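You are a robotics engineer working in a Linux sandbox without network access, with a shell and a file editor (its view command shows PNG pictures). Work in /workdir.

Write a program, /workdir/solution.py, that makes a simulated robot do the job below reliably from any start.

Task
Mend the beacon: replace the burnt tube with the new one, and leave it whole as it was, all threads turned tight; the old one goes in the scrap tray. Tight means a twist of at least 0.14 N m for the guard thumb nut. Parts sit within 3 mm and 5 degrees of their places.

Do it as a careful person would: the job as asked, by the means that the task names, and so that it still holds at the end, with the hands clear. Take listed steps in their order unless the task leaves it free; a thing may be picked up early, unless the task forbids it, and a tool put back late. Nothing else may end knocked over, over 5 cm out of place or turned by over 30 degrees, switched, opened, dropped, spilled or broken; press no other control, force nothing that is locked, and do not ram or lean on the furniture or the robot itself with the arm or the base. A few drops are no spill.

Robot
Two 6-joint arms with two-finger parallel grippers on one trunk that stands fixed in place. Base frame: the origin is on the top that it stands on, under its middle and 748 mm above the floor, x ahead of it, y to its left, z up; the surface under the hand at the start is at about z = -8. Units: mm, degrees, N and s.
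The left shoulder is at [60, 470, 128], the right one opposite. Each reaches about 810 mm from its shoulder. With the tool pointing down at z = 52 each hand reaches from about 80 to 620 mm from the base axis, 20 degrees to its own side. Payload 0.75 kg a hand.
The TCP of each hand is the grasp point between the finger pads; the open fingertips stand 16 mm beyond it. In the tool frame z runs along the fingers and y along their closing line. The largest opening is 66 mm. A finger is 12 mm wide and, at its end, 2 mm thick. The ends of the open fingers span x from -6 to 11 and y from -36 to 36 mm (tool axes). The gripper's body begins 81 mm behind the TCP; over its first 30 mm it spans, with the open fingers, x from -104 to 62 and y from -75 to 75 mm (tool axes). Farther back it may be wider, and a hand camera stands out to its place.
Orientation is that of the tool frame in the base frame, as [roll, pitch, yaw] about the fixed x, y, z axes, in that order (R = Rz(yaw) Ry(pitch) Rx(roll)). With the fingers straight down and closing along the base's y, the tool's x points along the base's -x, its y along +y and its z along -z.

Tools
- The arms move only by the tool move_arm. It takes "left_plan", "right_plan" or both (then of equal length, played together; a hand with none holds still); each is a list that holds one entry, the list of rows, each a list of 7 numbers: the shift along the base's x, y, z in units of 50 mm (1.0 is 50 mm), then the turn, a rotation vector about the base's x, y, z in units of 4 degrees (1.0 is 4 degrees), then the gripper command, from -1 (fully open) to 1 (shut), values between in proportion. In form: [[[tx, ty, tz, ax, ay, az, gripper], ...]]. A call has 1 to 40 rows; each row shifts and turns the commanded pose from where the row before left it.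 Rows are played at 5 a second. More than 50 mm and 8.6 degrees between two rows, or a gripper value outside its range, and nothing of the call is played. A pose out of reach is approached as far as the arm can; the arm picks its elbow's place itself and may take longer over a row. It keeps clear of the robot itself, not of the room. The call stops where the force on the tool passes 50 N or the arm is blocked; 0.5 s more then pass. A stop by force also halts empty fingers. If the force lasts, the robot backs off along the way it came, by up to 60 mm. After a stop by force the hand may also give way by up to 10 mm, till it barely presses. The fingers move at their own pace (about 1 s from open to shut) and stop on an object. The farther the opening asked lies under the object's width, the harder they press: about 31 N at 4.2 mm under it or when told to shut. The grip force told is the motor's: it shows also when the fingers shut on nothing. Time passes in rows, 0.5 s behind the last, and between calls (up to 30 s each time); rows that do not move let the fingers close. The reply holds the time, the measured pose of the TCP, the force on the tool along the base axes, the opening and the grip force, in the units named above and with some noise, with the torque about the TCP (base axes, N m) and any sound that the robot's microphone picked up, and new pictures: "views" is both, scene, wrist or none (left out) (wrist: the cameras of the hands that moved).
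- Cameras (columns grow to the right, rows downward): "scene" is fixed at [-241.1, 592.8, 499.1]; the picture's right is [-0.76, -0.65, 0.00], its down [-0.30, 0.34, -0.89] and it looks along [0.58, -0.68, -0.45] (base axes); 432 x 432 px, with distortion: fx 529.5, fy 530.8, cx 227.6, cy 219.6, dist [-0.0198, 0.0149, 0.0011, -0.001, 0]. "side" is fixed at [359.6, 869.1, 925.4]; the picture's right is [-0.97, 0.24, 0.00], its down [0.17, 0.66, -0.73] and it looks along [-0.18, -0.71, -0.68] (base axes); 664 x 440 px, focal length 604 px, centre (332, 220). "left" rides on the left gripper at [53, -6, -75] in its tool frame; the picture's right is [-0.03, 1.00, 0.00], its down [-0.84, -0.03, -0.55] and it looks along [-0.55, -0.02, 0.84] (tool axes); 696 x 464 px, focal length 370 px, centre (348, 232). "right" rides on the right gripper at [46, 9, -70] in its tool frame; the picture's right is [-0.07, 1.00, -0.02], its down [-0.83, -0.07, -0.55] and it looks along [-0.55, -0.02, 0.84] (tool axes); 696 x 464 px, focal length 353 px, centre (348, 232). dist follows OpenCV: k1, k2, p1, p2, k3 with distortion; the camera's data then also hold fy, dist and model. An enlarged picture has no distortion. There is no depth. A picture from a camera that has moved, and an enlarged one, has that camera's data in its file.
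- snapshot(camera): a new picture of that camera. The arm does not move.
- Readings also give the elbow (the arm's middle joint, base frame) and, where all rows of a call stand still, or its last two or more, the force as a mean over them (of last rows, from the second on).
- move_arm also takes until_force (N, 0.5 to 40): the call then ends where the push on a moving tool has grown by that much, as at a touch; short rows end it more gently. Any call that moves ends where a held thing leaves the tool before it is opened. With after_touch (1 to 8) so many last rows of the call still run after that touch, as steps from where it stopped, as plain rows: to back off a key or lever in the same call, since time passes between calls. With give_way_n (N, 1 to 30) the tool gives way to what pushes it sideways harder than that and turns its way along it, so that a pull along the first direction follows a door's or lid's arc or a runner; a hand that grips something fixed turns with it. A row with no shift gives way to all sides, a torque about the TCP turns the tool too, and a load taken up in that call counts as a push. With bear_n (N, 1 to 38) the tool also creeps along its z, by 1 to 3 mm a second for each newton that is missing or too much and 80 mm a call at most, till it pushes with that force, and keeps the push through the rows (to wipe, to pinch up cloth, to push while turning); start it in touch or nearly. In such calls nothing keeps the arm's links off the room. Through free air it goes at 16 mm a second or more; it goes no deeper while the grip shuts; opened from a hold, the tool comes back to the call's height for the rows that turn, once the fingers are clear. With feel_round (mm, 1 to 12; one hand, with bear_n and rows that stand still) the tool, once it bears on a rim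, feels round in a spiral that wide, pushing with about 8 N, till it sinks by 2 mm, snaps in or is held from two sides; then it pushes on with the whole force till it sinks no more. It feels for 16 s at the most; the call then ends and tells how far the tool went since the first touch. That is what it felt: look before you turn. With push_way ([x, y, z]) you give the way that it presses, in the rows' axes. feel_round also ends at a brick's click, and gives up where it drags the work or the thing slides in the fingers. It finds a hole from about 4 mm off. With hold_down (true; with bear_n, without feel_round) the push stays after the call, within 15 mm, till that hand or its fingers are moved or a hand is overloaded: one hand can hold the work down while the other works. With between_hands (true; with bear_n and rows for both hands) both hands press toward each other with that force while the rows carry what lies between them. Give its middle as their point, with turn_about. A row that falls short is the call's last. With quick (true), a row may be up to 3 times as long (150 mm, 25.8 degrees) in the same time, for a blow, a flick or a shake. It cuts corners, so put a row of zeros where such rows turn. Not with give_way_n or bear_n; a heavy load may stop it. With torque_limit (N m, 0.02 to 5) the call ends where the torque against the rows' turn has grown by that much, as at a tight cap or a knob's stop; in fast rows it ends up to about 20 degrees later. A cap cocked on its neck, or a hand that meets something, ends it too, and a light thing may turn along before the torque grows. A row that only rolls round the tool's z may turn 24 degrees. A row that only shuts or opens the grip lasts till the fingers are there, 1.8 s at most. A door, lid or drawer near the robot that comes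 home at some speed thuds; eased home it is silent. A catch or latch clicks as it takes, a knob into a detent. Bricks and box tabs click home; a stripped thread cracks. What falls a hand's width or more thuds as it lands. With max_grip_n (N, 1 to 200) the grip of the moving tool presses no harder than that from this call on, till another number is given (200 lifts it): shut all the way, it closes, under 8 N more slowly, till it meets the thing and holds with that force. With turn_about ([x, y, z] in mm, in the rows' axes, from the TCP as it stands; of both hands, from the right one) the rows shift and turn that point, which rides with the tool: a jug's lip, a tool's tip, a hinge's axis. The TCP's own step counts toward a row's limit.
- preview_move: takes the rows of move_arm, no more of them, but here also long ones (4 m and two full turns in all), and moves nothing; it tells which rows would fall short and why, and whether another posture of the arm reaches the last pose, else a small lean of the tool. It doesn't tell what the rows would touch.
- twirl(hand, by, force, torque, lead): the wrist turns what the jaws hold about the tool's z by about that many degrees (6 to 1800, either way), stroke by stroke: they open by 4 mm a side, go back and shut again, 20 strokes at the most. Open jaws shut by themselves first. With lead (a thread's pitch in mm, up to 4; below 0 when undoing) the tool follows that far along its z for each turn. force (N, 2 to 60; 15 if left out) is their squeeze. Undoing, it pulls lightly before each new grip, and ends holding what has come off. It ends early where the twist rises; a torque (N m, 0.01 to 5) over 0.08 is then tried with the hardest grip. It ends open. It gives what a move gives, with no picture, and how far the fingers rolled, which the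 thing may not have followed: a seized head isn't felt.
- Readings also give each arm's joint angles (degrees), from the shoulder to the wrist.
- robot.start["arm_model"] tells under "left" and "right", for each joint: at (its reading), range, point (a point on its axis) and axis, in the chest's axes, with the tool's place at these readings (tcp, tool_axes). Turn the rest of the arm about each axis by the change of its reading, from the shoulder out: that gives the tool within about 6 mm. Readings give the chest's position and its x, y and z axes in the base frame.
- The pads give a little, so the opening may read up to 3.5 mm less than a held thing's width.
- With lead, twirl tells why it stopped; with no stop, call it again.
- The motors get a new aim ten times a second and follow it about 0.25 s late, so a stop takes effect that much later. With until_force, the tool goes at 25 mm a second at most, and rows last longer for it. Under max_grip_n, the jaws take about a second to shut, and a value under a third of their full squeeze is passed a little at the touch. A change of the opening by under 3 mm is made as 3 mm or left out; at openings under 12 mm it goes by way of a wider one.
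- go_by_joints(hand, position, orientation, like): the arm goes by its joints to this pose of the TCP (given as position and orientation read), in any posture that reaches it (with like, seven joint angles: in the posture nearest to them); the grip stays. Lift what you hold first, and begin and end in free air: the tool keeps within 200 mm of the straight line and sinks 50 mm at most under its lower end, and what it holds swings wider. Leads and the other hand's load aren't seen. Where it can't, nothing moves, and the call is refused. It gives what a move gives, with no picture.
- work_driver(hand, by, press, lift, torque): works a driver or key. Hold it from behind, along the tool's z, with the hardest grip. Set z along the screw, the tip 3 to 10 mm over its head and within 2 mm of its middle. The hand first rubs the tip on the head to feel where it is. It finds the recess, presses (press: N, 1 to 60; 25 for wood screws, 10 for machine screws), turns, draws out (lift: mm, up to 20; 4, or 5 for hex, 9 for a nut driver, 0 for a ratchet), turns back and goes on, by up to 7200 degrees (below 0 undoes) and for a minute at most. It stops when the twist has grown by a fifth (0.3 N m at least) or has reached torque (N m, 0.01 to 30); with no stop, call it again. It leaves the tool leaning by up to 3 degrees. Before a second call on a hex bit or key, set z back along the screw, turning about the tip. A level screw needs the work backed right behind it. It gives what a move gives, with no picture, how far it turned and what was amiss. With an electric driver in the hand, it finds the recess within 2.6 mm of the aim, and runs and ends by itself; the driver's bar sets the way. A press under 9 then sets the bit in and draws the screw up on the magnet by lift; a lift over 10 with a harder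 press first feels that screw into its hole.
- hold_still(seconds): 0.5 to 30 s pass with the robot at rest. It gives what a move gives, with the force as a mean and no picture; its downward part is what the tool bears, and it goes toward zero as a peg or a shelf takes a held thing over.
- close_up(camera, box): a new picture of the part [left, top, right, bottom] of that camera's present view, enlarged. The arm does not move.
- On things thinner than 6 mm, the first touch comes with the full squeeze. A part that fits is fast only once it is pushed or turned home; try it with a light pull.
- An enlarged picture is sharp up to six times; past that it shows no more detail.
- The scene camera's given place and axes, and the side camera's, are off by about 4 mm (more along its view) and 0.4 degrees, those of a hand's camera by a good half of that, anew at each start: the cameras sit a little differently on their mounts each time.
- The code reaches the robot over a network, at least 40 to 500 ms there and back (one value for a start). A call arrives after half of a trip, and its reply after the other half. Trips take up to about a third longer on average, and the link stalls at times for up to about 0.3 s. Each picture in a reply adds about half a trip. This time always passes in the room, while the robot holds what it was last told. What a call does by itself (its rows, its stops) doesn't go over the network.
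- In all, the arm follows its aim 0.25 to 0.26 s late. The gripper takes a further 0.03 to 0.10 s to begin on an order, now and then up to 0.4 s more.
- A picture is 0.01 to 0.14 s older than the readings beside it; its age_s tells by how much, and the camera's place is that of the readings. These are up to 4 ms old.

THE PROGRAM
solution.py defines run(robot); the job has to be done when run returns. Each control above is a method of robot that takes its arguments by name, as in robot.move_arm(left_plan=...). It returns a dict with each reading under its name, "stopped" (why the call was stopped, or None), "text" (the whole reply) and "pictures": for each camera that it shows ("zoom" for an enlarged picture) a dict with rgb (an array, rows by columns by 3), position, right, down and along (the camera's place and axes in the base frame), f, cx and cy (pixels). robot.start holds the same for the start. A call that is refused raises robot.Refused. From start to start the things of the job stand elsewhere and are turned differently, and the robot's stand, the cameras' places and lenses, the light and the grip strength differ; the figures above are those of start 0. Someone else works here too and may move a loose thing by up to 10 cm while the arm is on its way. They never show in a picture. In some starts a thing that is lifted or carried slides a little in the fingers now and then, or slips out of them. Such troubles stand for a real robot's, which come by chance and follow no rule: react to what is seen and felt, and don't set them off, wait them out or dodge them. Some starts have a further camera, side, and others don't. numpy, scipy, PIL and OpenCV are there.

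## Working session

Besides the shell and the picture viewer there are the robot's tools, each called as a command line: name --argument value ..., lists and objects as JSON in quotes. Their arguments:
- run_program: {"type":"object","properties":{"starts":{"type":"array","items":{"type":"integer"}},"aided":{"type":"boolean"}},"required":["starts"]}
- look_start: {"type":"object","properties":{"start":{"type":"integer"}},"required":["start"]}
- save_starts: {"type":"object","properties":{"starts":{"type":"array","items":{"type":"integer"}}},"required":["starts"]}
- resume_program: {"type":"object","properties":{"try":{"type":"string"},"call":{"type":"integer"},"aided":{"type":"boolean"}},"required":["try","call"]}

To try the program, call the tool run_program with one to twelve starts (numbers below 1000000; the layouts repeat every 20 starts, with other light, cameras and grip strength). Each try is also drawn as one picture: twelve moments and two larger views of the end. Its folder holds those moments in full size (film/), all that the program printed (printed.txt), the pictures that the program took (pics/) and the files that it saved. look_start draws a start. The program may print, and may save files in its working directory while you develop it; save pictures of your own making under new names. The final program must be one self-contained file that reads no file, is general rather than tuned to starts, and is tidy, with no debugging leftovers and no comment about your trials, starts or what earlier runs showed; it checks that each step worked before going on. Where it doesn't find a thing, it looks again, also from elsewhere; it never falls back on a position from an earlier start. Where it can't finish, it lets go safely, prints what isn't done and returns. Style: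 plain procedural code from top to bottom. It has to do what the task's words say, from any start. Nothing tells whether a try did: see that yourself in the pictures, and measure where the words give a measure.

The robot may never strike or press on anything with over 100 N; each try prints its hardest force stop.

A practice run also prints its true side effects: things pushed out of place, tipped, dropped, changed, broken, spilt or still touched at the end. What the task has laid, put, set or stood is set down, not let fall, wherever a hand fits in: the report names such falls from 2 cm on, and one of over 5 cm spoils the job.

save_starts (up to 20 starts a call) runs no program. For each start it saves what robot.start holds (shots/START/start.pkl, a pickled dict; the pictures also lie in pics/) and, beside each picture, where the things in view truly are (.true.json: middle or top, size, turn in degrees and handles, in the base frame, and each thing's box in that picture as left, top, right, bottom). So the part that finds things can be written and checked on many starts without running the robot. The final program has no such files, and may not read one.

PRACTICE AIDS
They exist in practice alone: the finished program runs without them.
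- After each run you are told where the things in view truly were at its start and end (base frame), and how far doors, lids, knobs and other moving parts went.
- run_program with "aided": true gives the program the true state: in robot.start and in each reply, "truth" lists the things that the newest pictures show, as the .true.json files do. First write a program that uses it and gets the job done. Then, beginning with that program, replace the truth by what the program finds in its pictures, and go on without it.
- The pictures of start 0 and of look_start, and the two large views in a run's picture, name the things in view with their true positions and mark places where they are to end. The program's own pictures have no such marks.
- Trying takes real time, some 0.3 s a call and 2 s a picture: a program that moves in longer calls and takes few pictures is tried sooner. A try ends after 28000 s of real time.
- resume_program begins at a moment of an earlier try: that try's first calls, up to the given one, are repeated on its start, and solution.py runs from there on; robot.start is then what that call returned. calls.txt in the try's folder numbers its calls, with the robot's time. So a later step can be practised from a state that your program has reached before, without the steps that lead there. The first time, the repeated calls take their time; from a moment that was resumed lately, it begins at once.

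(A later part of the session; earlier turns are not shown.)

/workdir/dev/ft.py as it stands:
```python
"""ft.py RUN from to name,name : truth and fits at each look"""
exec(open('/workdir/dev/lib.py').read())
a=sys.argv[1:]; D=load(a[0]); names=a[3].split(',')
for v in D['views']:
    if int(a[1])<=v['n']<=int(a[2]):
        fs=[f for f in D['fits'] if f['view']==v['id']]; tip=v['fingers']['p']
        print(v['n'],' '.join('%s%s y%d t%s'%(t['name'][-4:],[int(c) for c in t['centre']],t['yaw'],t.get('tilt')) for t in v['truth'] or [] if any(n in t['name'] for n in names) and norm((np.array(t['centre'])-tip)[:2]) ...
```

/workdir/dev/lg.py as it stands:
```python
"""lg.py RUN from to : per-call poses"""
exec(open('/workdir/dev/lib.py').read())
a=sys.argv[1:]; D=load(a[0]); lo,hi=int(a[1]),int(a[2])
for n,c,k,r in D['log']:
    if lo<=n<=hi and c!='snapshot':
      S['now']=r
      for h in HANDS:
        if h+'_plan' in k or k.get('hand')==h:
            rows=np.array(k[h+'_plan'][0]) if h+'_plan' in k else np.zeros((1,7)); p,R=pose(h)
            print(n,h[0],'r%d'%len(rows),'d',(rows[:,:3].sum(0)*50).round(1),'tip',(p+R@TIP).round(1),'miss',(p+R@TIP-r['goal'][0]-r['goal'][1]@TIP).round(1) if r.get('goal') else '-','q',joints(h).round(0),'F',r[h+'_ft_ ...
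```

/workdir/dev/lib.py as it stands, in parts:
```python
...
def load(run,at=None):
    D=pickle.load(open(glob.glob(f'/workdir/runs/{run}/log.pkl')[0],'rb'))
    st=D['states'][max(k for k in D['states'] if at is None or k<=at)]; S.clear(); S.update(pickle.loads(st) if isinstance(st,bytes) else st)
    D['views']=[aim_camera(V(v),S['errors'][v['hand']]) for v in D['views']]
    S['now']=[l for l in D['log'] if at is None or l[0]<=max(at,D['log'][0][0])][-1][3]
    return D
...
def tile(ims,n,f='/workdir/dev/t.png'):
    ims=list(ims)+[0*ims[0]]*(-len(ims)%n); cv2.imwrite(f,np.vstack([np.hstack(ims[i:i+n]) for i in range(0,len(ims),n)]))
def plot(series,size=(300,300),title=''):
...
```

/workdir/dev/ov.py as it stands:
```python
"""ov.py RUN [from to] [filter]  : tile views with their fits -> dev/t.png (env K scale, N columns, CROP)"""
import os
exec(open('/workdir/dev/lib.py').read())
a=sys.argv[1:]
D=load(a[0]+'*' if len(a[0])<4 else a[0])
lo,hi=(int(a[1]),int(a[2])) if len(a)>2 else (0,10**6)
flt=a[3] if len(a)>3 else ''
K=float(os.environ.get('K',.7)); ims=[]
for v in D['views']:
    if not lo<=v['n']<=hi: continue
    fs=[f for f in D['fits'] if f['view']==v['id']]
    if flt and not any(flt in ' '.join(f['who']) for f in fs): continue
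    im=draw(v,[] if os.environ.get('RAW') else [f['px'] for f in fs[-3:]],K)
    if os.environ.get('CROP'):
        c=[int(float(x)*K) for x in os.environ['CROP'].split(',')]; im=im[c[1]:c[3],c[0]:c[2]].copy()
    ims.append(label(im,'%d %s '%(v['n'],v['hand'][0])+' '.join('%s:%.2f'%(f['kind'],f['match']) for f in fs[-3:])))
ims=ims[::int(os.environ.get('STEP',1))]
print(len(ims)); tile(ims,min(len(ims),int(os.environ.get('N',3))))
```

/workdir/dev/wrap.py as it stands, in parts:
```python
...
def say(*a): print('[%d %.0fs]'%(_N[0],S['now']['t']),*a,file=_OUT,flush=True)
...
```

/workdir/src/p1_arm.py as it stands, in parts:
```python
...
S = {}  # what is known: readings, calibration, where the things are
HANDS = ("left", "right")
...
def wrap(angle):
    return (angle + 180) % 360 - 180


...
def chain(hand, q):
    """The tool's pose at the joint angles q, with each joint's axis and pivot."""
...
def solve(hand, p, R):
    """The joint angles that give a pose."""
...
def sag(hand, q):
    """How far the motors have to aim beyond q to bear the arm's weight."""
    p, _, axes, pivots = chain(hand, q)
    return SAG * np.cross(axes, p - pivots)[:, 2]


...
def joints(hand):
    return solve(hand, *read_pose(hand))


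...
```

```bash
cd /workdir && cat dev/wrap.py; cat dev/pl.py; ls dev/*.py | tr '\n' ' '
```

```text
# ======== development wrapper (not part of the final program)
import pickle as _pk, copy as _cp, traceback as _tb, time as _tm
np.set_printoptions(precision=2, suppress=True, linewidth=200)
_LOG=[]; _VIEWS=[]; _FITS=[]; _STATES={}; _N=[RESUME_AT]; _TRUTH={}
_call0,_look0,_fit0,_search0=call,look,fit,search
def _small(S): return {k:v for k,v in S.items() if k not in('robot','now','views','finger views')}
def _snap(x): return {k:_snap(v) for k,v in x.items()} if isinstance(x,dict) else x
_T0=_tm.time()
def call(control,**k):
    if _tm.time()-_T0>3600 or S['now']['t']>3300: raise KeyError('dev time cap')
    _STATES.setdefault(_N[0],_snap(_small(S)))
    r=_call0(control,**k); _N[0]+=1
    _LOG.append((_N[0],control,k,{a:b for a,b in S['now'].items() if a not in('pictures','arm_model')}))
    if r.get('heard') or r['stopped']: say('  !',r.get('heard',''),(r['stopped'] or '')[:70],[S['now'][h+'_ft_torque'][2] for h in HANDS])
    for t in r.get('truth',[]): _TRUTH[t['name']]=t
    _LOG[-1][3]['lead']=_cp.deepcopy(S.get('play')); _LOG[-1][3]['goal']=_GOAL.pop() if _GOAL else None
    return r
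_GOAL=[]; _move0=move
def move(hand,p,R,step=30):
    _GOAL[:]=[(np.array(p,float),R)]; return _move0(hand,p,R,step)
def look(hand):
    v=_look0(hand); v['id']=len(_VIEWS); v['n']=_N[0]
    _VIEWS.append({**{k:x for k,x in v.items() if k!='image'},'png':cv2.imencode('.png',S['now']['pictures'][hand]['rgb'])[1],'width':opening(hand),'truth':S['now'].get('truth')})
    return v
_depth=[0]
def _note(views,t,others):
    if not _depth[0]:
        who=[f.name for f in _tb.extract_stack()[:-2]][-3:]
        for v in views: _FITS.append(dict(view=v.get('id'),n=v.get('n'),kind=t.get('kind'),p=t['p'],R=t['R'],size=t['size'],match=t['match'],who=who,C=v['C'],VR=v['R'],px=project(v,edges(v,t,[*others,v['fingers']])[:,:3]).astype(np.float32)))
def fit(views,t,sigma,others=(),*a,**k):
    r=_fit0(views,t,sigma,others,*a,**k)
    if a: return r
    pass; _note(views,r,others); return r
def search(view,g,span,sigma,others=(),tries=4):
    _depth[0]+=1
    try: r=_search0(view,g,span,sigma,others,tries)
    finally: _depth[0]-=1
    _note([view],r,others); return r
_OUT=open('say.txt','w')
def say(*a): print('[%d %.0fs]'%(_N[0],S['now']['t']),*a,file=_OUT,flush=True)
def show(h,tag=''):
    r=S['now']; say(tag,pose(h)[0],'F',r[h+'_ft_force'],r[h+'_ft_torque'],'w',r[h+'_width'],r[h+'_grasp_force'],r['stopped'] or '')
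def tr(*names):
    r=call('snapshot',camera='scene')
    for t in r.get('truth',[]):
        if not names or any(n in t['name'] for n in names): print('      T',t['name'],t.get('centre'),t['yaw'],t.get('tilt'),t.get('foot_top_z'))
def szoom(p,half=40,cam='scene'):
    c=call('snapshot',camera=cam)['pictures'][cam]; d=np.array(p)-c['position']; u=np.array([d@c['right'],d@c['down']])/(d@c['along'])*c['f']+[c['cx'],c['cy']]
    call('close_up',camera=cam,box=[int(x) for x in(u[0]-half,u[1]-half,u[0]+half,u[1]+half)])
def mark(tag=''):
    _STATES[_N[0]]=_snap(_small(S)); say('MARK',tag)
def _brief(x):
    if isinstance(x,dict) and 'p' in x: return '<%s %s yaw %.1f tilt %.1f m %.2f>'%(x.get('kind'),x['p'].round(1),heading(x['R'][:,0]),tilt(x['R']),x.get('match',-1))
    if isinstance(x,dict): return '{..}'
    if isinstance(x,np.ndarray): return str(x.round(2)) if x.ndim==1 and x.size<16 else 'A'
    if isinstance(x,(list,tuple)): return '('+' '.join(_brief(y) for y in x[:3])+')'
    if isinstance(x,float): return '%.2f'%x
    return str(x)
def _trace(name,marks):
    f=globals()[name]
    def g(*a,**k):
        if marks: mark(name+_brief(a))
        r=f(*a,**k); say(' '*2+name+_brief(a),'->',_brief(r)); return r
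    globals()[name]=g
for _n in TRACE.split():
    if _n.strip('*') in globals(): _trace(_n.strip('*'),_n.endswith('*'))
_run0=globals().get('run')
def run(robot):
    t0=_tm.time()
    try:
        if RESUME_STATE:
            import base64,zlib
            S.update(_pk.loads(zlib.decompress(base64.b64decode(RESUME_STATE)))); S['robot']=robot; S['now']=robot.start; S['things']['base']=S['base']
        (globals().get('experiment') or _run0)(robot)
    except Exception as e: say(_tb.format_exc()); print(repr(e)[:200],[f.name for f in _tb.extract_tb(e.__traceback__)][-3:])
    mark('end'); say('real',_tm.time()-t0,'cpu',_tm.process_time())
    _pk.dump(dict(log=_LOG,views=_VIEWS,fits=_FITS,states=_STATES),open('log.pkl','wb'))
"""pl.py RUNPREFIX: summary of pulls"""
exec(open('/workdir/dev/lib.py').read())
import re
for r in sorted(glob.glob('/workdir/runs/%s_*'%sys.argv[1])):
    txt=open(r+'/say.txt').read()
    a=[int(x) for x in re.findall(r'\[(\d+) \d+s\] MARK pull_tube',txt)]; b=[int(x) for x in re.findall(r'\[(\d+) \d+s\]   pull_tube',txt)]
    if not a: continue
    D=load(r.split('/')[-1])
    for lo,hi in zip(a,b):
        L=[l for l in D['log'] if lo<l[0]<=hi and l[1]=='move_arm']
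        i=[k for k,l in enumerate(L) if 'right_plan' in l[2] and l[3]['right_grasp_force']>15][0]
        j=[k for k,l in enumerate(L) if k>i and (l[3].get('heard') or l[3]['stopped'] or l[3]['right_grasp_force']<10)]
        j=j[0] if j else len(L)-1
        def tip(l,h): S['now']=l[3]; p,R=pose(h); return p+R@TIP,R
        b0=D['states'][L[i][0]]['base']
        print(r.split('start')[1],lo,L[i][0],'steps',j-i,L[j][3].get('heard'),'F',L[j-1][3]['right_ft_force'],'FL0',L[i][3]['left_ft_force'],'FL',L[j-1][3]['left_ft_force'],'dR',(tip(L[j-1],'right')[0]-tip(L[i],'right')[0]).round(1),'dL',(tip(L[j-1],'left')[0]-tip(L[i],'left')[0]).round(1),'rot',turn_vector(tip(L[j-1],'right')[1]@tip(L[i],'right')[1].T).round(1),'Ltip',(tip(L[i],'left')[0]-b0['p']).round(0),'to',[round(heading(-tip(L[i],h)[1][:,2])) for h in HANDS],'w',L[i][3]['right_width'])
dev/a.py dev/a1.py dev/bt.py dev/build.py dev/cmd.py dev/e_survey.py dev/ed.py dev/ex16.py dev/exp.py dev/fake.py dev/fb.py dev/fing.py dev/ft.py dev/geo.py dev/jl.py dev/jump.py dev/kin.py dev/kin2.py dev/ks.py dev/ks2.py dev/lay.py dev/lg.py dev/lib.py dev/lib0.py dev/mont.py dev/motion.py dev/ms.py dev/nutT.py dev/ov.py dev/pl.py dev/pv.py dev/rect.py dev/sag.py dev/sag2.py dev/sfm.py dev/st.py dev/st2.py dev/stiff.py dev/t1.py dev/t2.py dev/t3.py dev/t4.py dev/t5.py dev/tile.py dev/undef.py dev/vision.py dev/wrap.py 
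```

```bash
cd /workdir && cat > dev/a2.py <<'E'
exec(open('/workdir/dev/lib.py').read())
import re
ser={(h,j):[] for h in HANDS for j in range(6)}
ALL=[]
for r in sorted(glob.glob('/workdir/runs/036_*')):
    txt=open(r+'/say.txt').read()
    a=[int(x) for x in re.findall(r'\[(\d+) \d+s\] MARK pull_tube',txt)]; b=[int(x) for x in re.findall(r'\[(\d+) \d+s\]   pull_tube',txt)]
    if not a: continue
    D=load(r.split('/')[-1])
    for lo,hi in zip(a,b):
        L=[l for l in D['log'] if lo<l[0]<=hi and l[1]=='move_arm']
        i=[k for k,l in enumerate(L) if 'right_plan' in l[2] and l[3]['right_grasp_force']>15][0]
        j=[k for k,l in enumerate(L) if k>i and (l[3].get('heard') or l[3]['stopped'] or l[3]['right_grasp_force']<10 or len(l[2].get('right_plan',[[]])[0])>6)][0]
        k0=[k for k,l in enumerate(L) if 'left_plan' in l[2] and k<i][-1]
        for h,sel in (('right',L[i:j]),('left',L[k0-4:k0+1])):
            rows=[]
            for l in sel:
                S['now']=l[3]; aim=D['states'][l[0]]['aim'][h]; q=joints(h)
                lead=wrap(solve(h,*aim)-q-sag(h,q))
                p,R,axes,piv=chain(h,q)
                tau=-(np.cross(axes,p-piv)@np.array(l[3][h+'_ft_force'])/1000+axes@np.array(l[3][h+'_ft_torque']))
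                rows.append(np.c_[lead,tau])
            rows=np.array(rows)
            for jj in range(6): ser[h,jj].append(rows[:,jj])
tile([plot(ser[h,j],(330,330),f'{h}{j+1}') for h in HANDS for j in range(5)],5)
E
python dev/a2.py
```

```text
(no output)
```

View /workdir/dev/t.png

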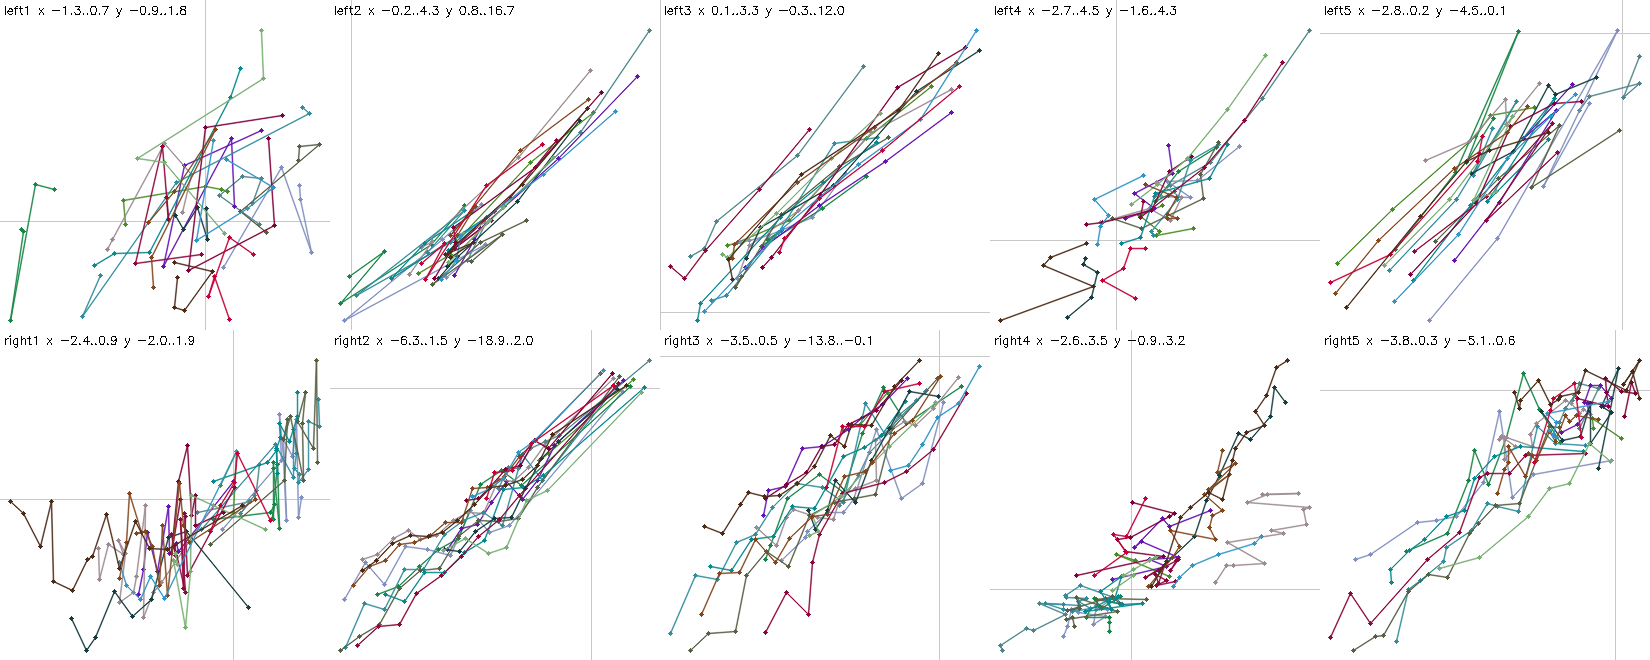

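```bash
cd /workdir && python dev/ft.py 036_start23 925 1003 nut,base | cut -c1-250; python dev/lg.py 036_start23 940 992 | cut -c1-170 | awk 'NR>8' | head -40;  K=0.55 N=4 python dev/ov.py 036_start23 930 995
```

```text
932 base[253, 15, 22] y-85 t0  nut[258, -44, 47] y-18 t0 | nut[257.9, -43.8, 39.3] y-84.2 t0.2 m0.90
938 base[253, 14, 22] y-85 t0  nut[258, -46, 47] y-18 t0 | base[252.7, 14.8, 26.6] y-85.9 t0.0 m0.52 base[252.0, 12.0, 28.7] y-84.7 t0.0 m0.61 nut[257.2, -44.6, 35.4] y-85.9 t0.3 m0.74
941  nut[258, -46, 47] y-18 t0 | base[253.1, 15.7, 27.0] y-85.9 t0.0 m0.51 base[252.8, 9.7, 31.0] y-85.5 t0.0 m0.62 nut[257.5, -49.6, 38.6] y-85.5 t0.2 m0.45 nut[257.6, -50.4, 41.4] y-85.5 t0.2 m0.49
946 base[253, 14, 22] y-85 t0  nut[258, -46, 47] y-18 t0 | nut[257.4, -46.6, 41.2] y-85.5 t0.0 m0.73 base[257.5, -46.7, 29.0] y-85.7 t0.0 m0.90
953 base[252, 14, 22] y-86 t0  nut[257, -46, 47] y-19 t0 | nut[256.4, -45.5, 39.6] y-85.7 t0.0 m0.81 base[255.8, -46.2, 30.7] y-88.0 t0.0 m0.33
957 base[252, 14, 22] y-86 t0  nut[257, -46, 47] y-19 t0 | nut[255.9, -45.5, 39.0] y-85.7 t0.0 m0.82 base[255.9, -46.8, 29.7] y-86.2 t0.0 m0.65
962 base[253, 14, 22] y-85 t0  nut[258, -45, 46] y-65 t0 | nut[257.1, -45.0, 38.2] y-86.2 t0.0 m0.83 base[257.1, -46.4, 29.8] y-85.8 t0.0 m0.64
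968 base[253, 15, 22] y-85 t0  nut[259, -45, 45] y-127 t0 | nut[257.5, -44.8, 37.1] y-85.8 t0.0 m0.82 base[257.5, -46.0, 29.7] y-85.5 t0.0 m0.60
972 base[253, 15, 22] y-85 t0  nut[259, -44, 44] y173 t0 | nut[257.9, -44.3, 36.2] y-85.5 t0.0 m0.83 base[257.9, -45.6, 29.9] y-85.4 t0.0 m0.60
978 base[254, 15, 22] y-85 t0  nut[259, -44, 43] y111 t0 | nut[258.4, -44.2, 35.0] y-85.4 t0.0 m0.83 base[258.4, -45.3, 29.7] y-85.2 t0.0 m0.65
984 base[272, 27, 22] y-104 t0  nut[258, -31, 43] y-33 t0 | nut[256.9, -30.2, 34.4] y-85.2 t0.0 m0.78 base[256.8, -30.5, 30.9] y-97.2 t0.0 m0.13
991 base[280, 41, 22] y-114 t0  nut[256, -14, 43] y-42 t0 | nut[258.7, -19.6, 34.5] y-85.2 t0.0 m0.36
998  nut[256, -14, 43] y-42 t0 | base[253.2, 30.3, 26.0] y-86.8 t0.0 m0.20 base[257.5, 45.5, 28.0] y-91.7 t0.0 m0.33
1000  nut[256, -14, 43] y-42 t0 | base[251.8, 28.3, 30.8] y-84.9 t0.0 m0.27 base[279.7, 39.9, 27.8] y-114.0 t0.0 m0.86
1002  nut[256, -14, 43] y-42 t0 | base[279.6, 40.2, 28.1] y-113.6 t0.0 m0.77 nut[255.7, -14.2, 35.4] y-113.6 t0.1 m0.86
950 r r1 d [-1.  -0.2 -3.9] tip [256.6 -49.3  45.8] miss [-1. -0. -1.] q [ 65.  35.  78.   2.  61. -33.] F [0.6, 0.5, 2.1] T 0.08 w 29.6 0.1  
951 r r2 d [0. 0. 0.] tip [256.8 -49.3  45.6] miss - q [ 65.  35.  78.   2.  61. -33.] F [0.3, -1.6, 2.0] T 0.03 w 18.2 33.2  
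952 r r2 d [0. 0. 0.] tip [256.3 -49.7  44.5] miss - q [ 65.  35.  79.   2.  61. -33.] F [0.0, 1.3, 1.8] T 0.06 w 29.3 0.0  
954 r r4 d [1.6 3.5 1.5] tip [257.9 -50.2  42.2] miss [ 0.2 -2.3 -2.4] q [ 65.  36.  78.   1.  61. -52.] F [-1.7, -3.6, 1.5] T -0.06 w 29.3 0.0  
955 r r2 d [ 0.   4.5 17.4] tip [256.7 -47.4  46.9] miss [-1.   0.5  1.6] q [ 65.  35.  78.   2.  61. -53.] F [0.7, 2.0, -3.7] T -0.06 w 29.3 0.0  
956 r r2 d [ 0.3 -3.8 -8.8] tip [257.9 -47.8  47.6] miss - q [ 65.  35.  78.   2.  61. -53.] F [1.3, 2.2, -0.2] T -0.01 w 29.3 0.1  
958 r r1 d [-0.5  1.8 -3.3] tip [258.2 -48.4  47.6] miss [ 1.  -0.6 -0. ] q [ 65.  36.  78.   1.  62. -51.] F [-3.2, -7.1, -0.1] T 0.06 w 29.3 0.1  
959 r r1 d [ 1.2 -2.2  3.9] tip [258.5 -48.9  47.6] miss - q [ 65.  36.  78.   1.  62. -51.] F [0.4, -2.2, -0.9] T 0.02 w 29.3 0.1  
960 r r36 d [0. 0. 0.] tip [258.2 -48.7  47.6] miss - q [ 65.  36.  77.   1.  62. -51.] F [0.0, -1.6, -0.8] T -0.07 w 29.1 0.0  
961 r r36 d [0. 0. 0.] tip [258.4 -47.6  47.5] miss - q [ 65.  36.  78.   1.  62. -51.] F [1.4, 3.1, -0.5] T -0.07 w 30.0 0.1  
963 r r1 d [ -0.8  -1.9 -12.1] tip [258.4 -48.6  43.8] miss [ 0.1 -1.2 -0.1] q [ 65.  36.  78.   1.  61. -51.] F [-0.7, -1.1, 1.1] T -0.03 w 30.0 0.1  
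964 r r1 d [-0.1  1.1  0. ] tip [259.1 -47.6  43.4] miss [ 0.8 -0.2 -0.3] q [ 65.  36.  78.   1.  61. -52.] F [-0.6, 0.4, 0.8] T -0.04 w 30.0 0.2  
965 r r2 d [1.3 2.6 8.3] tip [258.7 -47.   43.4] miss - q [ 65.  36.  78.   1.  61. -52.] F [0.6, -1.2, -1.5] T -0.08 w 30.0 0.0  
966 r r36 d [0. 0. 0.] tip [259.3 -46.5  43.7] miss - q [ 65.  36.  78.   1.  61. -51.] F [0.8, 1.1, -0.5] T -0.09 w 29.6 0.0  
967 r r36 d [0. 0. 0.] tip [259.3 -46.9  43.6] miss - q [ 65.  36.  78.   1.  61. -51.] F [1.5, 2.2, 0.3] T -0.09 w 29.1 0.0  
969 r r1 d [0.2 0.7 0.2] tip [258.9 -46.8  43.6] miss - q [ 65.  36.  78.   1.  61. -51.] F [-0.3, -3.0, -1.0] T -0.07 w 29.1 0.0  
970 r r36 d [0. 0. 0.] tip [259.2 -46.2  44. ] miss - q [ 65.  36.  78.   1.  61. -51.] F [-1.1, 0.5, -1.0] T -0.08 w 29.3 0.1  
971 r r36 d [0. 0. 0.] tip [259.9 -46.6  44.7] miss - q [ 65.  36.  78.   1.  61. -51.] F [-0.3, -0.8, -0.4] T -0.08 w 30.0 0.0  
973 r r1 d [-1.2 -0.2  0.1] tip [258.6 -45.6  44.6] miss [-0.6  1.1 -0.1] q [ 65.  36.  78.   1.  61. -53.] F [0.9, 1.4, -1.2] T -0.11 w 30.0 0.0  
974 r r1 d [ 1.2 -0.7  0.9] tip [259.2 -46.4  44.4] miss [-0.   0.3 -0.2] q [ 65.  36.  78.   1.  61. -52.] F [-0.1, -0.6, -0.6] T 0.03 w 30.0 0.0  
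975 r r1 d [ 0.2  0.4 -0.3] tip [259.2 -46.4  44.4] miss - q [ 65.  36.  78.   1.  61. -52.] F [0.4, 0.4, -1.6] T 0.07 w 30.0 0.1  
976 r r36 d [0. 0. 0.] tip [259.3 -45.8  45.2] miss - q [ 65.  36.  78.   1.  61. -52.] F [1.0, 2.4, -0.1] T -0.05 w 29.1 0.0  
977 r r36 d [0. 0. 0.] tip [259.7 -45.4  45.2] miss - q [ 65.  36.  78.   1.  61. -51.] F [0.3, 1.2, -0.2] T -0.06 w 29.6 0.1  
979 r r1 d [ 2.6  0.1 -7.8] tip [258.7 -45.9  40.5] miss [-1.   0.7 -0.2] q [ 65.  37.  77.   1.  61. -52.] F [-3.6, -5.3, 0.1] T -0.07 w 29.6 0.1  
980 r r1 d [ 1.9 -1.   0.3] tip [260.3 -46.7  40. ] miss [ 0.6 -0.1 -0.5] q [ 65.  37.  77.   1.  61. -53.] F [-3.0, -4.1, 0.7] T -0.08 w 29.6 0.1  
981 r r1 d [-3.1  0.4  2.8] tip [260.6 -47.1  40. ] miss - q [ 65.  37.  77.   1.  61. -53.] F [1.7, 1.6, -0.4] T 0.07 w 29.6 0.1  
982 r r36 d [0. 0. 0.] tip [260.1 -46.7  39.6] miss - q [ 65.  37.  77.   1.  61. -52.] F [0.4, 2.4, -1.3] T -0.09 w 29.1 0.0  
983 r r36 d [0. 0. 0.] tip [260.4 -47.6  39.8] miss - q [ 65.  37.  77.   1.  61. -52.] F [0.5, 0.4, -0.6] T -0.07 w 29.3 0.2  
985 r r2 d [-4.7 16.  -3.8] tip [255.4 -33.   40.1] miss [-2.8 -0.4  0.3] q [ 66.  39.  74.   1.  62. -52.] F [-3.5, -8.0, 0.0] T 0.05 w 29.3 0.1  
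986 r r1 d [ 6.  -0.8  0.1] tip [256.9 -32.2  40.1] miss [-1.4  0.3 -0. ] q [ 66.  39.  74.   1.  62. -52.] F [-3.3, -6.7, 0.6] T -0.04 w 29.1 0.0  
987 r r1 d [ 2.3 -0.7  0.2] tip [257.3 -32.   40. ] miss [-0.9  0.5 -0.1] q [ 66.  39.  74.   1.  62. -51.] F [-4.2, -7.8, 0.8] T 0.1 w 28.9 0.0  
988 r r1 d [-3.2 -0.2  3.5] tip [258.2 -30.6  39.9] miss - q [ 66.  39.  74.   1.  62. -51.] F [0.6, 2.5, 2.1] T 0.05 w 28.9 0.0  
989 r r36 d [0. 0. 0.] tip [261.3 -34.5  39.4] miss - q [ 66.  39.  74.   1.  62. -51.] F [-1.1, -2.2, -1.1] T -0.11 w 29.4 0.1  
990 r r36 d [0. 0. 0.] tip [261.1 -34.2  39.4] miss - q [ 66.  39.  74.   1.  62. -51.] F [-0.6, -0.6, -1.6] T -0.04 w 29.6 0.1  
992 r r1 d [ 3.8 -2.1 -0.5] tip [262.9 -33.6  39.7] miss - q [ 66.  39.  74.   1.  62. -51.] F [1.6, 4.7, -1.1] T 0.05 w 29.6 0.2  
12
```

View /workdir/dev/t.png

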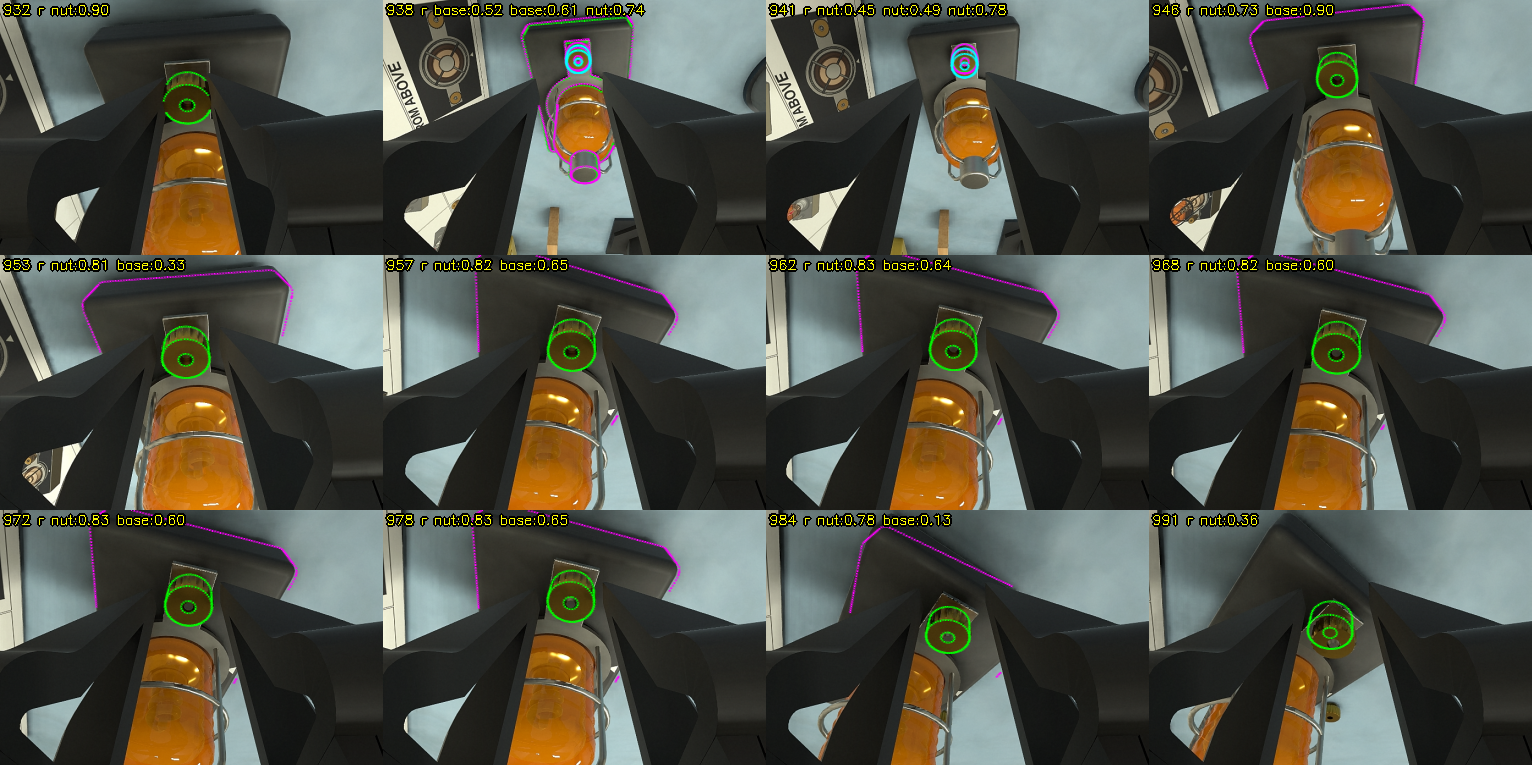

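```bash
cd /workdir && cut -c1-130 runs/036_start24/say.txt | grep -v "MARK\|choose\|-> None\|sight_on\|turn_off\|turn_tight"; tail -8 runs/036_start20/say.txt | cut -c1-150; python dev/jump.py 036 | cut -c1-200 | head -50
```

```text
[55 110s]   find(left new tube) -> <tube [251.3 237.7  16.1] yaw 160.3 tilt 102.6 m 0.98>
[84 144s]   find(left new tube) -> <tube [270.4 130.8  15.9] yaw 99.4 tilt 102.9 m 0.95>
[118 196s]   find(left new tube) -> <tube [104.5 -88.7   5.7] yaw 59.9 tilt 0.1 m 0.73>
[118 196s]   stand_tube() -> <tube [104.5 -88.7   5.7] yaw 59.9 tilt 0.1 m 0.73>
[138 224s]   wrench(left -1) -> False
[167 335s]   !  stopped in row 3 (left hand): the held thing left the tool; the comman [-0.03, -0.05]
[175 350s]   !  stopped in row 3 (left hand): the held thing left the tool; the comman [0.02, -0.03]
[183 368s]   !  stopped in row 15 (left hand): the held thing left the tool; the comma [0.0, -0.02]
[191 396s]   !  stopped in row 33 (left hand): the held thing left the tool; the comma [-0.01, -0.02]
[201 412s]   !  stopped in row 3 (left hand): the held thing left the tool; the comman [-0.09, -0.02]
[207 423s]   !  stopped in row 27 (left hand): the held thing left the tool; the comma [-0.05, 0.0]
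[215 439s]   !  stopped in row 3 (left hand): the held thing left the tool; the comman [-0.02, -0.02]
[224 452s]   !  stopped in row 15 (left hand): the held thing left the tool; the comma [0.04, -0.05]
[233 468s]   !  stopped in row 3 (left hand): the held thing left the tool; the comman [-0.07, 0.01]
[243 493s]   spin(left -1) -> 4.60
[260 514s]   lift_nut(left first nut) -> True
[295 556s]   wrench(left -1) -> False
[323 663s]   !  stopped in row 21 (left hand): the held thing left the tool; the comma [-0.08, 0.02]
[332 686s]   !  stopped in row 21 (left hand): the held thing left the tool; the comma [-0.02, -0.02]
[345 717s]   spin(left -1) -> 4.70
[353 728s]   !  stopped in row 3 (left hand): the held thing left the tool; the comman [-0.04, -0.03]
[366 740s]   lift_nut(left second nut) -> True
[551 959s]   !  stopped in row 2 (right hand): the arm was blocked; the commanded pose [0.08, 0.02]
[557 970s]   pull_tube() -> False
[601 1035s]   !  stopped in row 3 (right hand): the arm was blocked; the commanded pose [0.14, 0.01]
[607 1046s]   pull_tube() -> False
[646 1104s]   ! pop  [-0.22, -0.02]
[652 1115s]   pull_tube() -> True
[686 1166s]   find(left new tube) -> <tube [104.3 -89.2   4.9] yaw 59.9 tilt 0.1 m 0.71>
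[686 1166s]   stand_tube() -> <tube [104.3 -89.2   4.9] yaw 59.9 tilt 0.1 m 0.71>
[718 1215s]   find(left new tube) -> <tube [127.9 -87.8  14.3] yaw 81.4 tilt 102.4 m 0.97>
[750 1267s]   find(left new tube) -> <tube [ 83.5 -70.8  14.9] yaw -178.1 tilt 102.7 m 0.73>
[785 1316s]   find(left new tube) -> <tube [418.7 468.9   7.5] yaw 20.1 tilt 0.1 m 0.89>
[785 1316s]   stand_tube() -> <tube [418.7 468.9   7.5] yaw 20.1 tilt 0.1 m 0.89>
[842 1397s]   sink(left [157.26 181.36  50.71] A) -> True
[849 1405s]   ! snap  [0.17, 0.06]
[886 1444s]   sink(left [160.45 180.49  52.31] A) -> True
[911 1466s]   sink(left [160.4  180.96  51.85] A) -> True
[950 1516s]   sink(left [159.84 179.33  77.29] A) -> True
[968 1531s]   sink(left [159.77 179.49  76.92] A) -> True
[1006 1570s]   sink(left [160.08 180.9   88.93] A) -> True
[1022 1584s]   sink(left [160.68 181.65  89.16] A) -> True
[1061 1624s]   sink(left [159.7  180.22 126.79] A) -> True
[1085 1645s]   sink(left [159.64 180.43 126.77] A) -> True
[1120 1685s]   sink(left [210.61 150.27  58.66] A) -> True
[1172 1834s]   !  stopped in row 33 (left hand): the torque grew by the amount asked; th [-0.06, 0.0]
[1179 1841s]   spin(left 1) -> 6.02
[1186 1854s]   wrench(left 1 0.24) -> False
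[1194 1873s]   wrench(left 1 0.24) -> False
[1200 1885s]   !  stopped in row 13 (left hand): the torque grew by the amount asked; th [-0.01, -0.02]
[1201 1887s]   wrench(left 1 0.17) -> True
[1207 1897s]   !  stopped in row 12 (left hand): the torque grew by the amount asked; th [-0.18, 0.01]
[1208 1898s]   wrench(left 1 0.17) -> True
[1245 1937s]   sink(left [112.75 202.19  58.07] A) -> True
[1298 2085s]   !  stopped in row 10 (left hand): the torque grew by the amount asked; th [-0.08, 0.0]
[1304 2091s]   spin(left 1) -> 6.24
[1311 2103s]   wrench(left 1 0.24) -> False
[1319 2118s]   wrench(left 1 0.24) -> False
[1329 2134s]   wrench(left 1 0.17) -> False
[1342 2166s]   spin(left 1) -> 6.20
[1348 2173s]   !  stopped in row 5 (left hand): the torque grew by the amount asked; the [0.0, -0.01]
[1349 2174s]   wrench(left 1 0.24) -> True
[1355 2183s]   !  stopped in row 7 (left hand): the torque grew by the amount asked; the [-0.12, 0.0]
[1356 2184s]   wrench(left 1 0.17) -> True
[1362 2193s] real 2097.694701910019 cpu 73.089649922
[994 1839s]   !  stopped in row 16 (left hand): the torque grew by the amount asked; th [-0.28, 0.01]
[995 1841s]   wrench(left 1 0.24) -> True
[1002 1856s]   !  stopped in row 16 (left hand): the torque grew by the amount asked; th [-0.1, 0.02]
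[1003 1857s]   wrench(left 1 0.17) -> True
[1007 1862s]   turn_tight(left <nut [242.  141.3  33.5] yaw -88.1 tilt 0.1 m 0.94>) -> True
[1007 1862s]   screw_on(second nut) -> None
[1009 1867s] MARK end
[1009 1867s] real 1844.1813209056854 cpu 67.902113838
   slide 036_start20 445 burnt tube [-1.3  0.1  0.3] 5.2
036_start21 65 69 new tube [273.  99.  40.] [ 90. -65.  37.] hand came within 114
036_start21 488 490 burnt tube [ 337. -370.  226.] [ 188. -200.  228.] hand came within 228
036_start21 490 492 burnt tube [ 188. -200.  228.] [ 428. -295.  230.] hand came within 262
036_start21 492 494 burnt tube [ 428. -295.  230.] [ 128. -226.  238.] hand came within 310
036_start21 494 497 burnt tube [ 128. -226.  238.] [ 282. -270.   53.] hand came within 224
036_start22 548 550 burnt tube [ 466. -305.  214.] [ 323. -112.  225.] hand came within 238
036_start22 550 552 burnt tube [ 323. -112.  225.] [ 513. -256.  197.] hand came within 245
036_start22 552 554 burnt tube [ 513. -256.  197.] [ 231. -193.  238.] hand came within 281
036_start22 554 557 burnt tube [ 231. -193.  238.] [ 409. -192.   54.] hand came within 247
   slide 036_start22 554 burnt tube [-2.7 -0.4  2. ] 11.5
036_start23 66 68 new tube [164. 276.  32.] [100. 131.  49.] hand came within 151
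036_start23 520 522 burnt tube [ 346. -352.  214.] [ 196. -193.  221.] hand came within 228
036_start23 522 524 burnt tube [ 196. -193.  221.] [ 442. -284.  221.] hand came within 268
036_start23 524 526 burnt tube [ 442. -284.  221.] [ 138. -222.  235.] hand came within 315
036_start23 526 529 burnt tube [ 138. -222.  235.] [ 288. -257.   47.] hand came within 226
036_start23 978 984 beacon base [254.  15.  22.] [272.  27.  22.] hand came within 62
036_start23 984 991 beacon base [272.  27.  22.] [280.  41.  22.] hand came within 61
   slide 036_start23 526 burnt tube [ 0.   0.3 -0.2] 4.3
036_start24 654 656 burnt tube [ 422. -301.  219.] [ 258. -128.  226.] hand came within 244
036_start24 656 658 burnt tube [ 258. -128.  226.] [ 463. -248.  197.] hand came within 241
036_start24 658 660 burnt tube [ 463. -248.  197.] [ 177. -214.  227.] hand came within 292
036_start24 660 663 burnt tube [ 177. -214.  227.] [ 357. -192.   50.] hand came within 239
036_start24 767 771 new tube [ 99. -70.  35.] [413. 471.  44.] hand came within 142
   slide 036_start24 660 burnt tube [-1.5 -0.1 -2. ] 12.8
   slide 036_start24 767 new tube [-1.9 -0.2  3.3] 3.4
036_start25 483 485 burnt tube [ 403. -403.  216.] [ 293. -209.  218.] hand came within 231
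036_start25 485 488 burnt tube [ 293. -209.  218.] [ 366. -290.   45.] hand came within 177
036_start27 66 68 new tube [208. 339.  34.] [280. 167.  51.] hand came within 188
036_start27 487 489 burnt tube [ 332. -351.  222.] [ 168. -195.  225.] hand came within 233
036_start27 489 491 burnt tube [ 168. -195.  225.] [ 417. -268.  222.] hand came within 264
036_start27 491 493 burnt tube [ 417. -268.  222.] [ 112. -225.  237.] hand came within 310
036_start27 493 496 burnt tube [ 112. -225.  237.] [ 262. -249.   53.] hand came within 218
   slide 036_start27 493 burnt tube [-3.3 -0.1  2.2] 8.2
036_start34 65 67 new tube [368. -49.  32.] [143.  84.  34.] hand came within 271
036_start34 533 535 burnt tube [ 383. -264.  222.] [ 205. -115.  217.] hand came within 244
036_start34 535 537 burnt tube [ 205. -115.  217.] [ 466. -180.  223.] hand came within 271
036_start34 537 539 burnt tube [ 466. -180.  223.] [ 148. -154.  237.] hand came within 324
036_start34 539 542 burnt tube [ 148. -154.  237.] [ 309. -173.   55.] hand came within 227
   slide 036_start34 539 burnt tube [-4.3 -0.3  2.2] 11.3
036_start35 67 71 new tube [ 28. 242.  36.] [390. 282.  36.] hand came within 89
036_start35 578 580 burnt tube [ 318. -273.  287.] [  85. -135.  237.] hand came within 273
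036_start35 580 582 burnt tube [  85. -135.  237.] [ 337. -206.  226.] hand came within 266
036_start35 582 584 burnt tube [ 337. -206.  226.] [  31. -247.  236.] hand came within 308
036_start35 584 587 burnt tube [  31. -247.  236.] [ 193. -235.   52.] hand came within 230
   slide 036_start35 372 guard [6.2 0.7 0.3] 4.1
036_start36 515 517 burnt tube [ 418. -274.  218.] [ 245. -107.  223.] hand came within 246
036_start36 517 519 burnt tube [ 245. -107.  223.] [ 460. -219.  192.] hand came within 247
036_start36 519 521 burnt tube [ 460. -219.  192.] [ 174. -202.  224.] hand came within 287
036_start36 521 524 burnt tube [ 174. -202.  224.] [ 350. -164.   51.] hand came within 238
```

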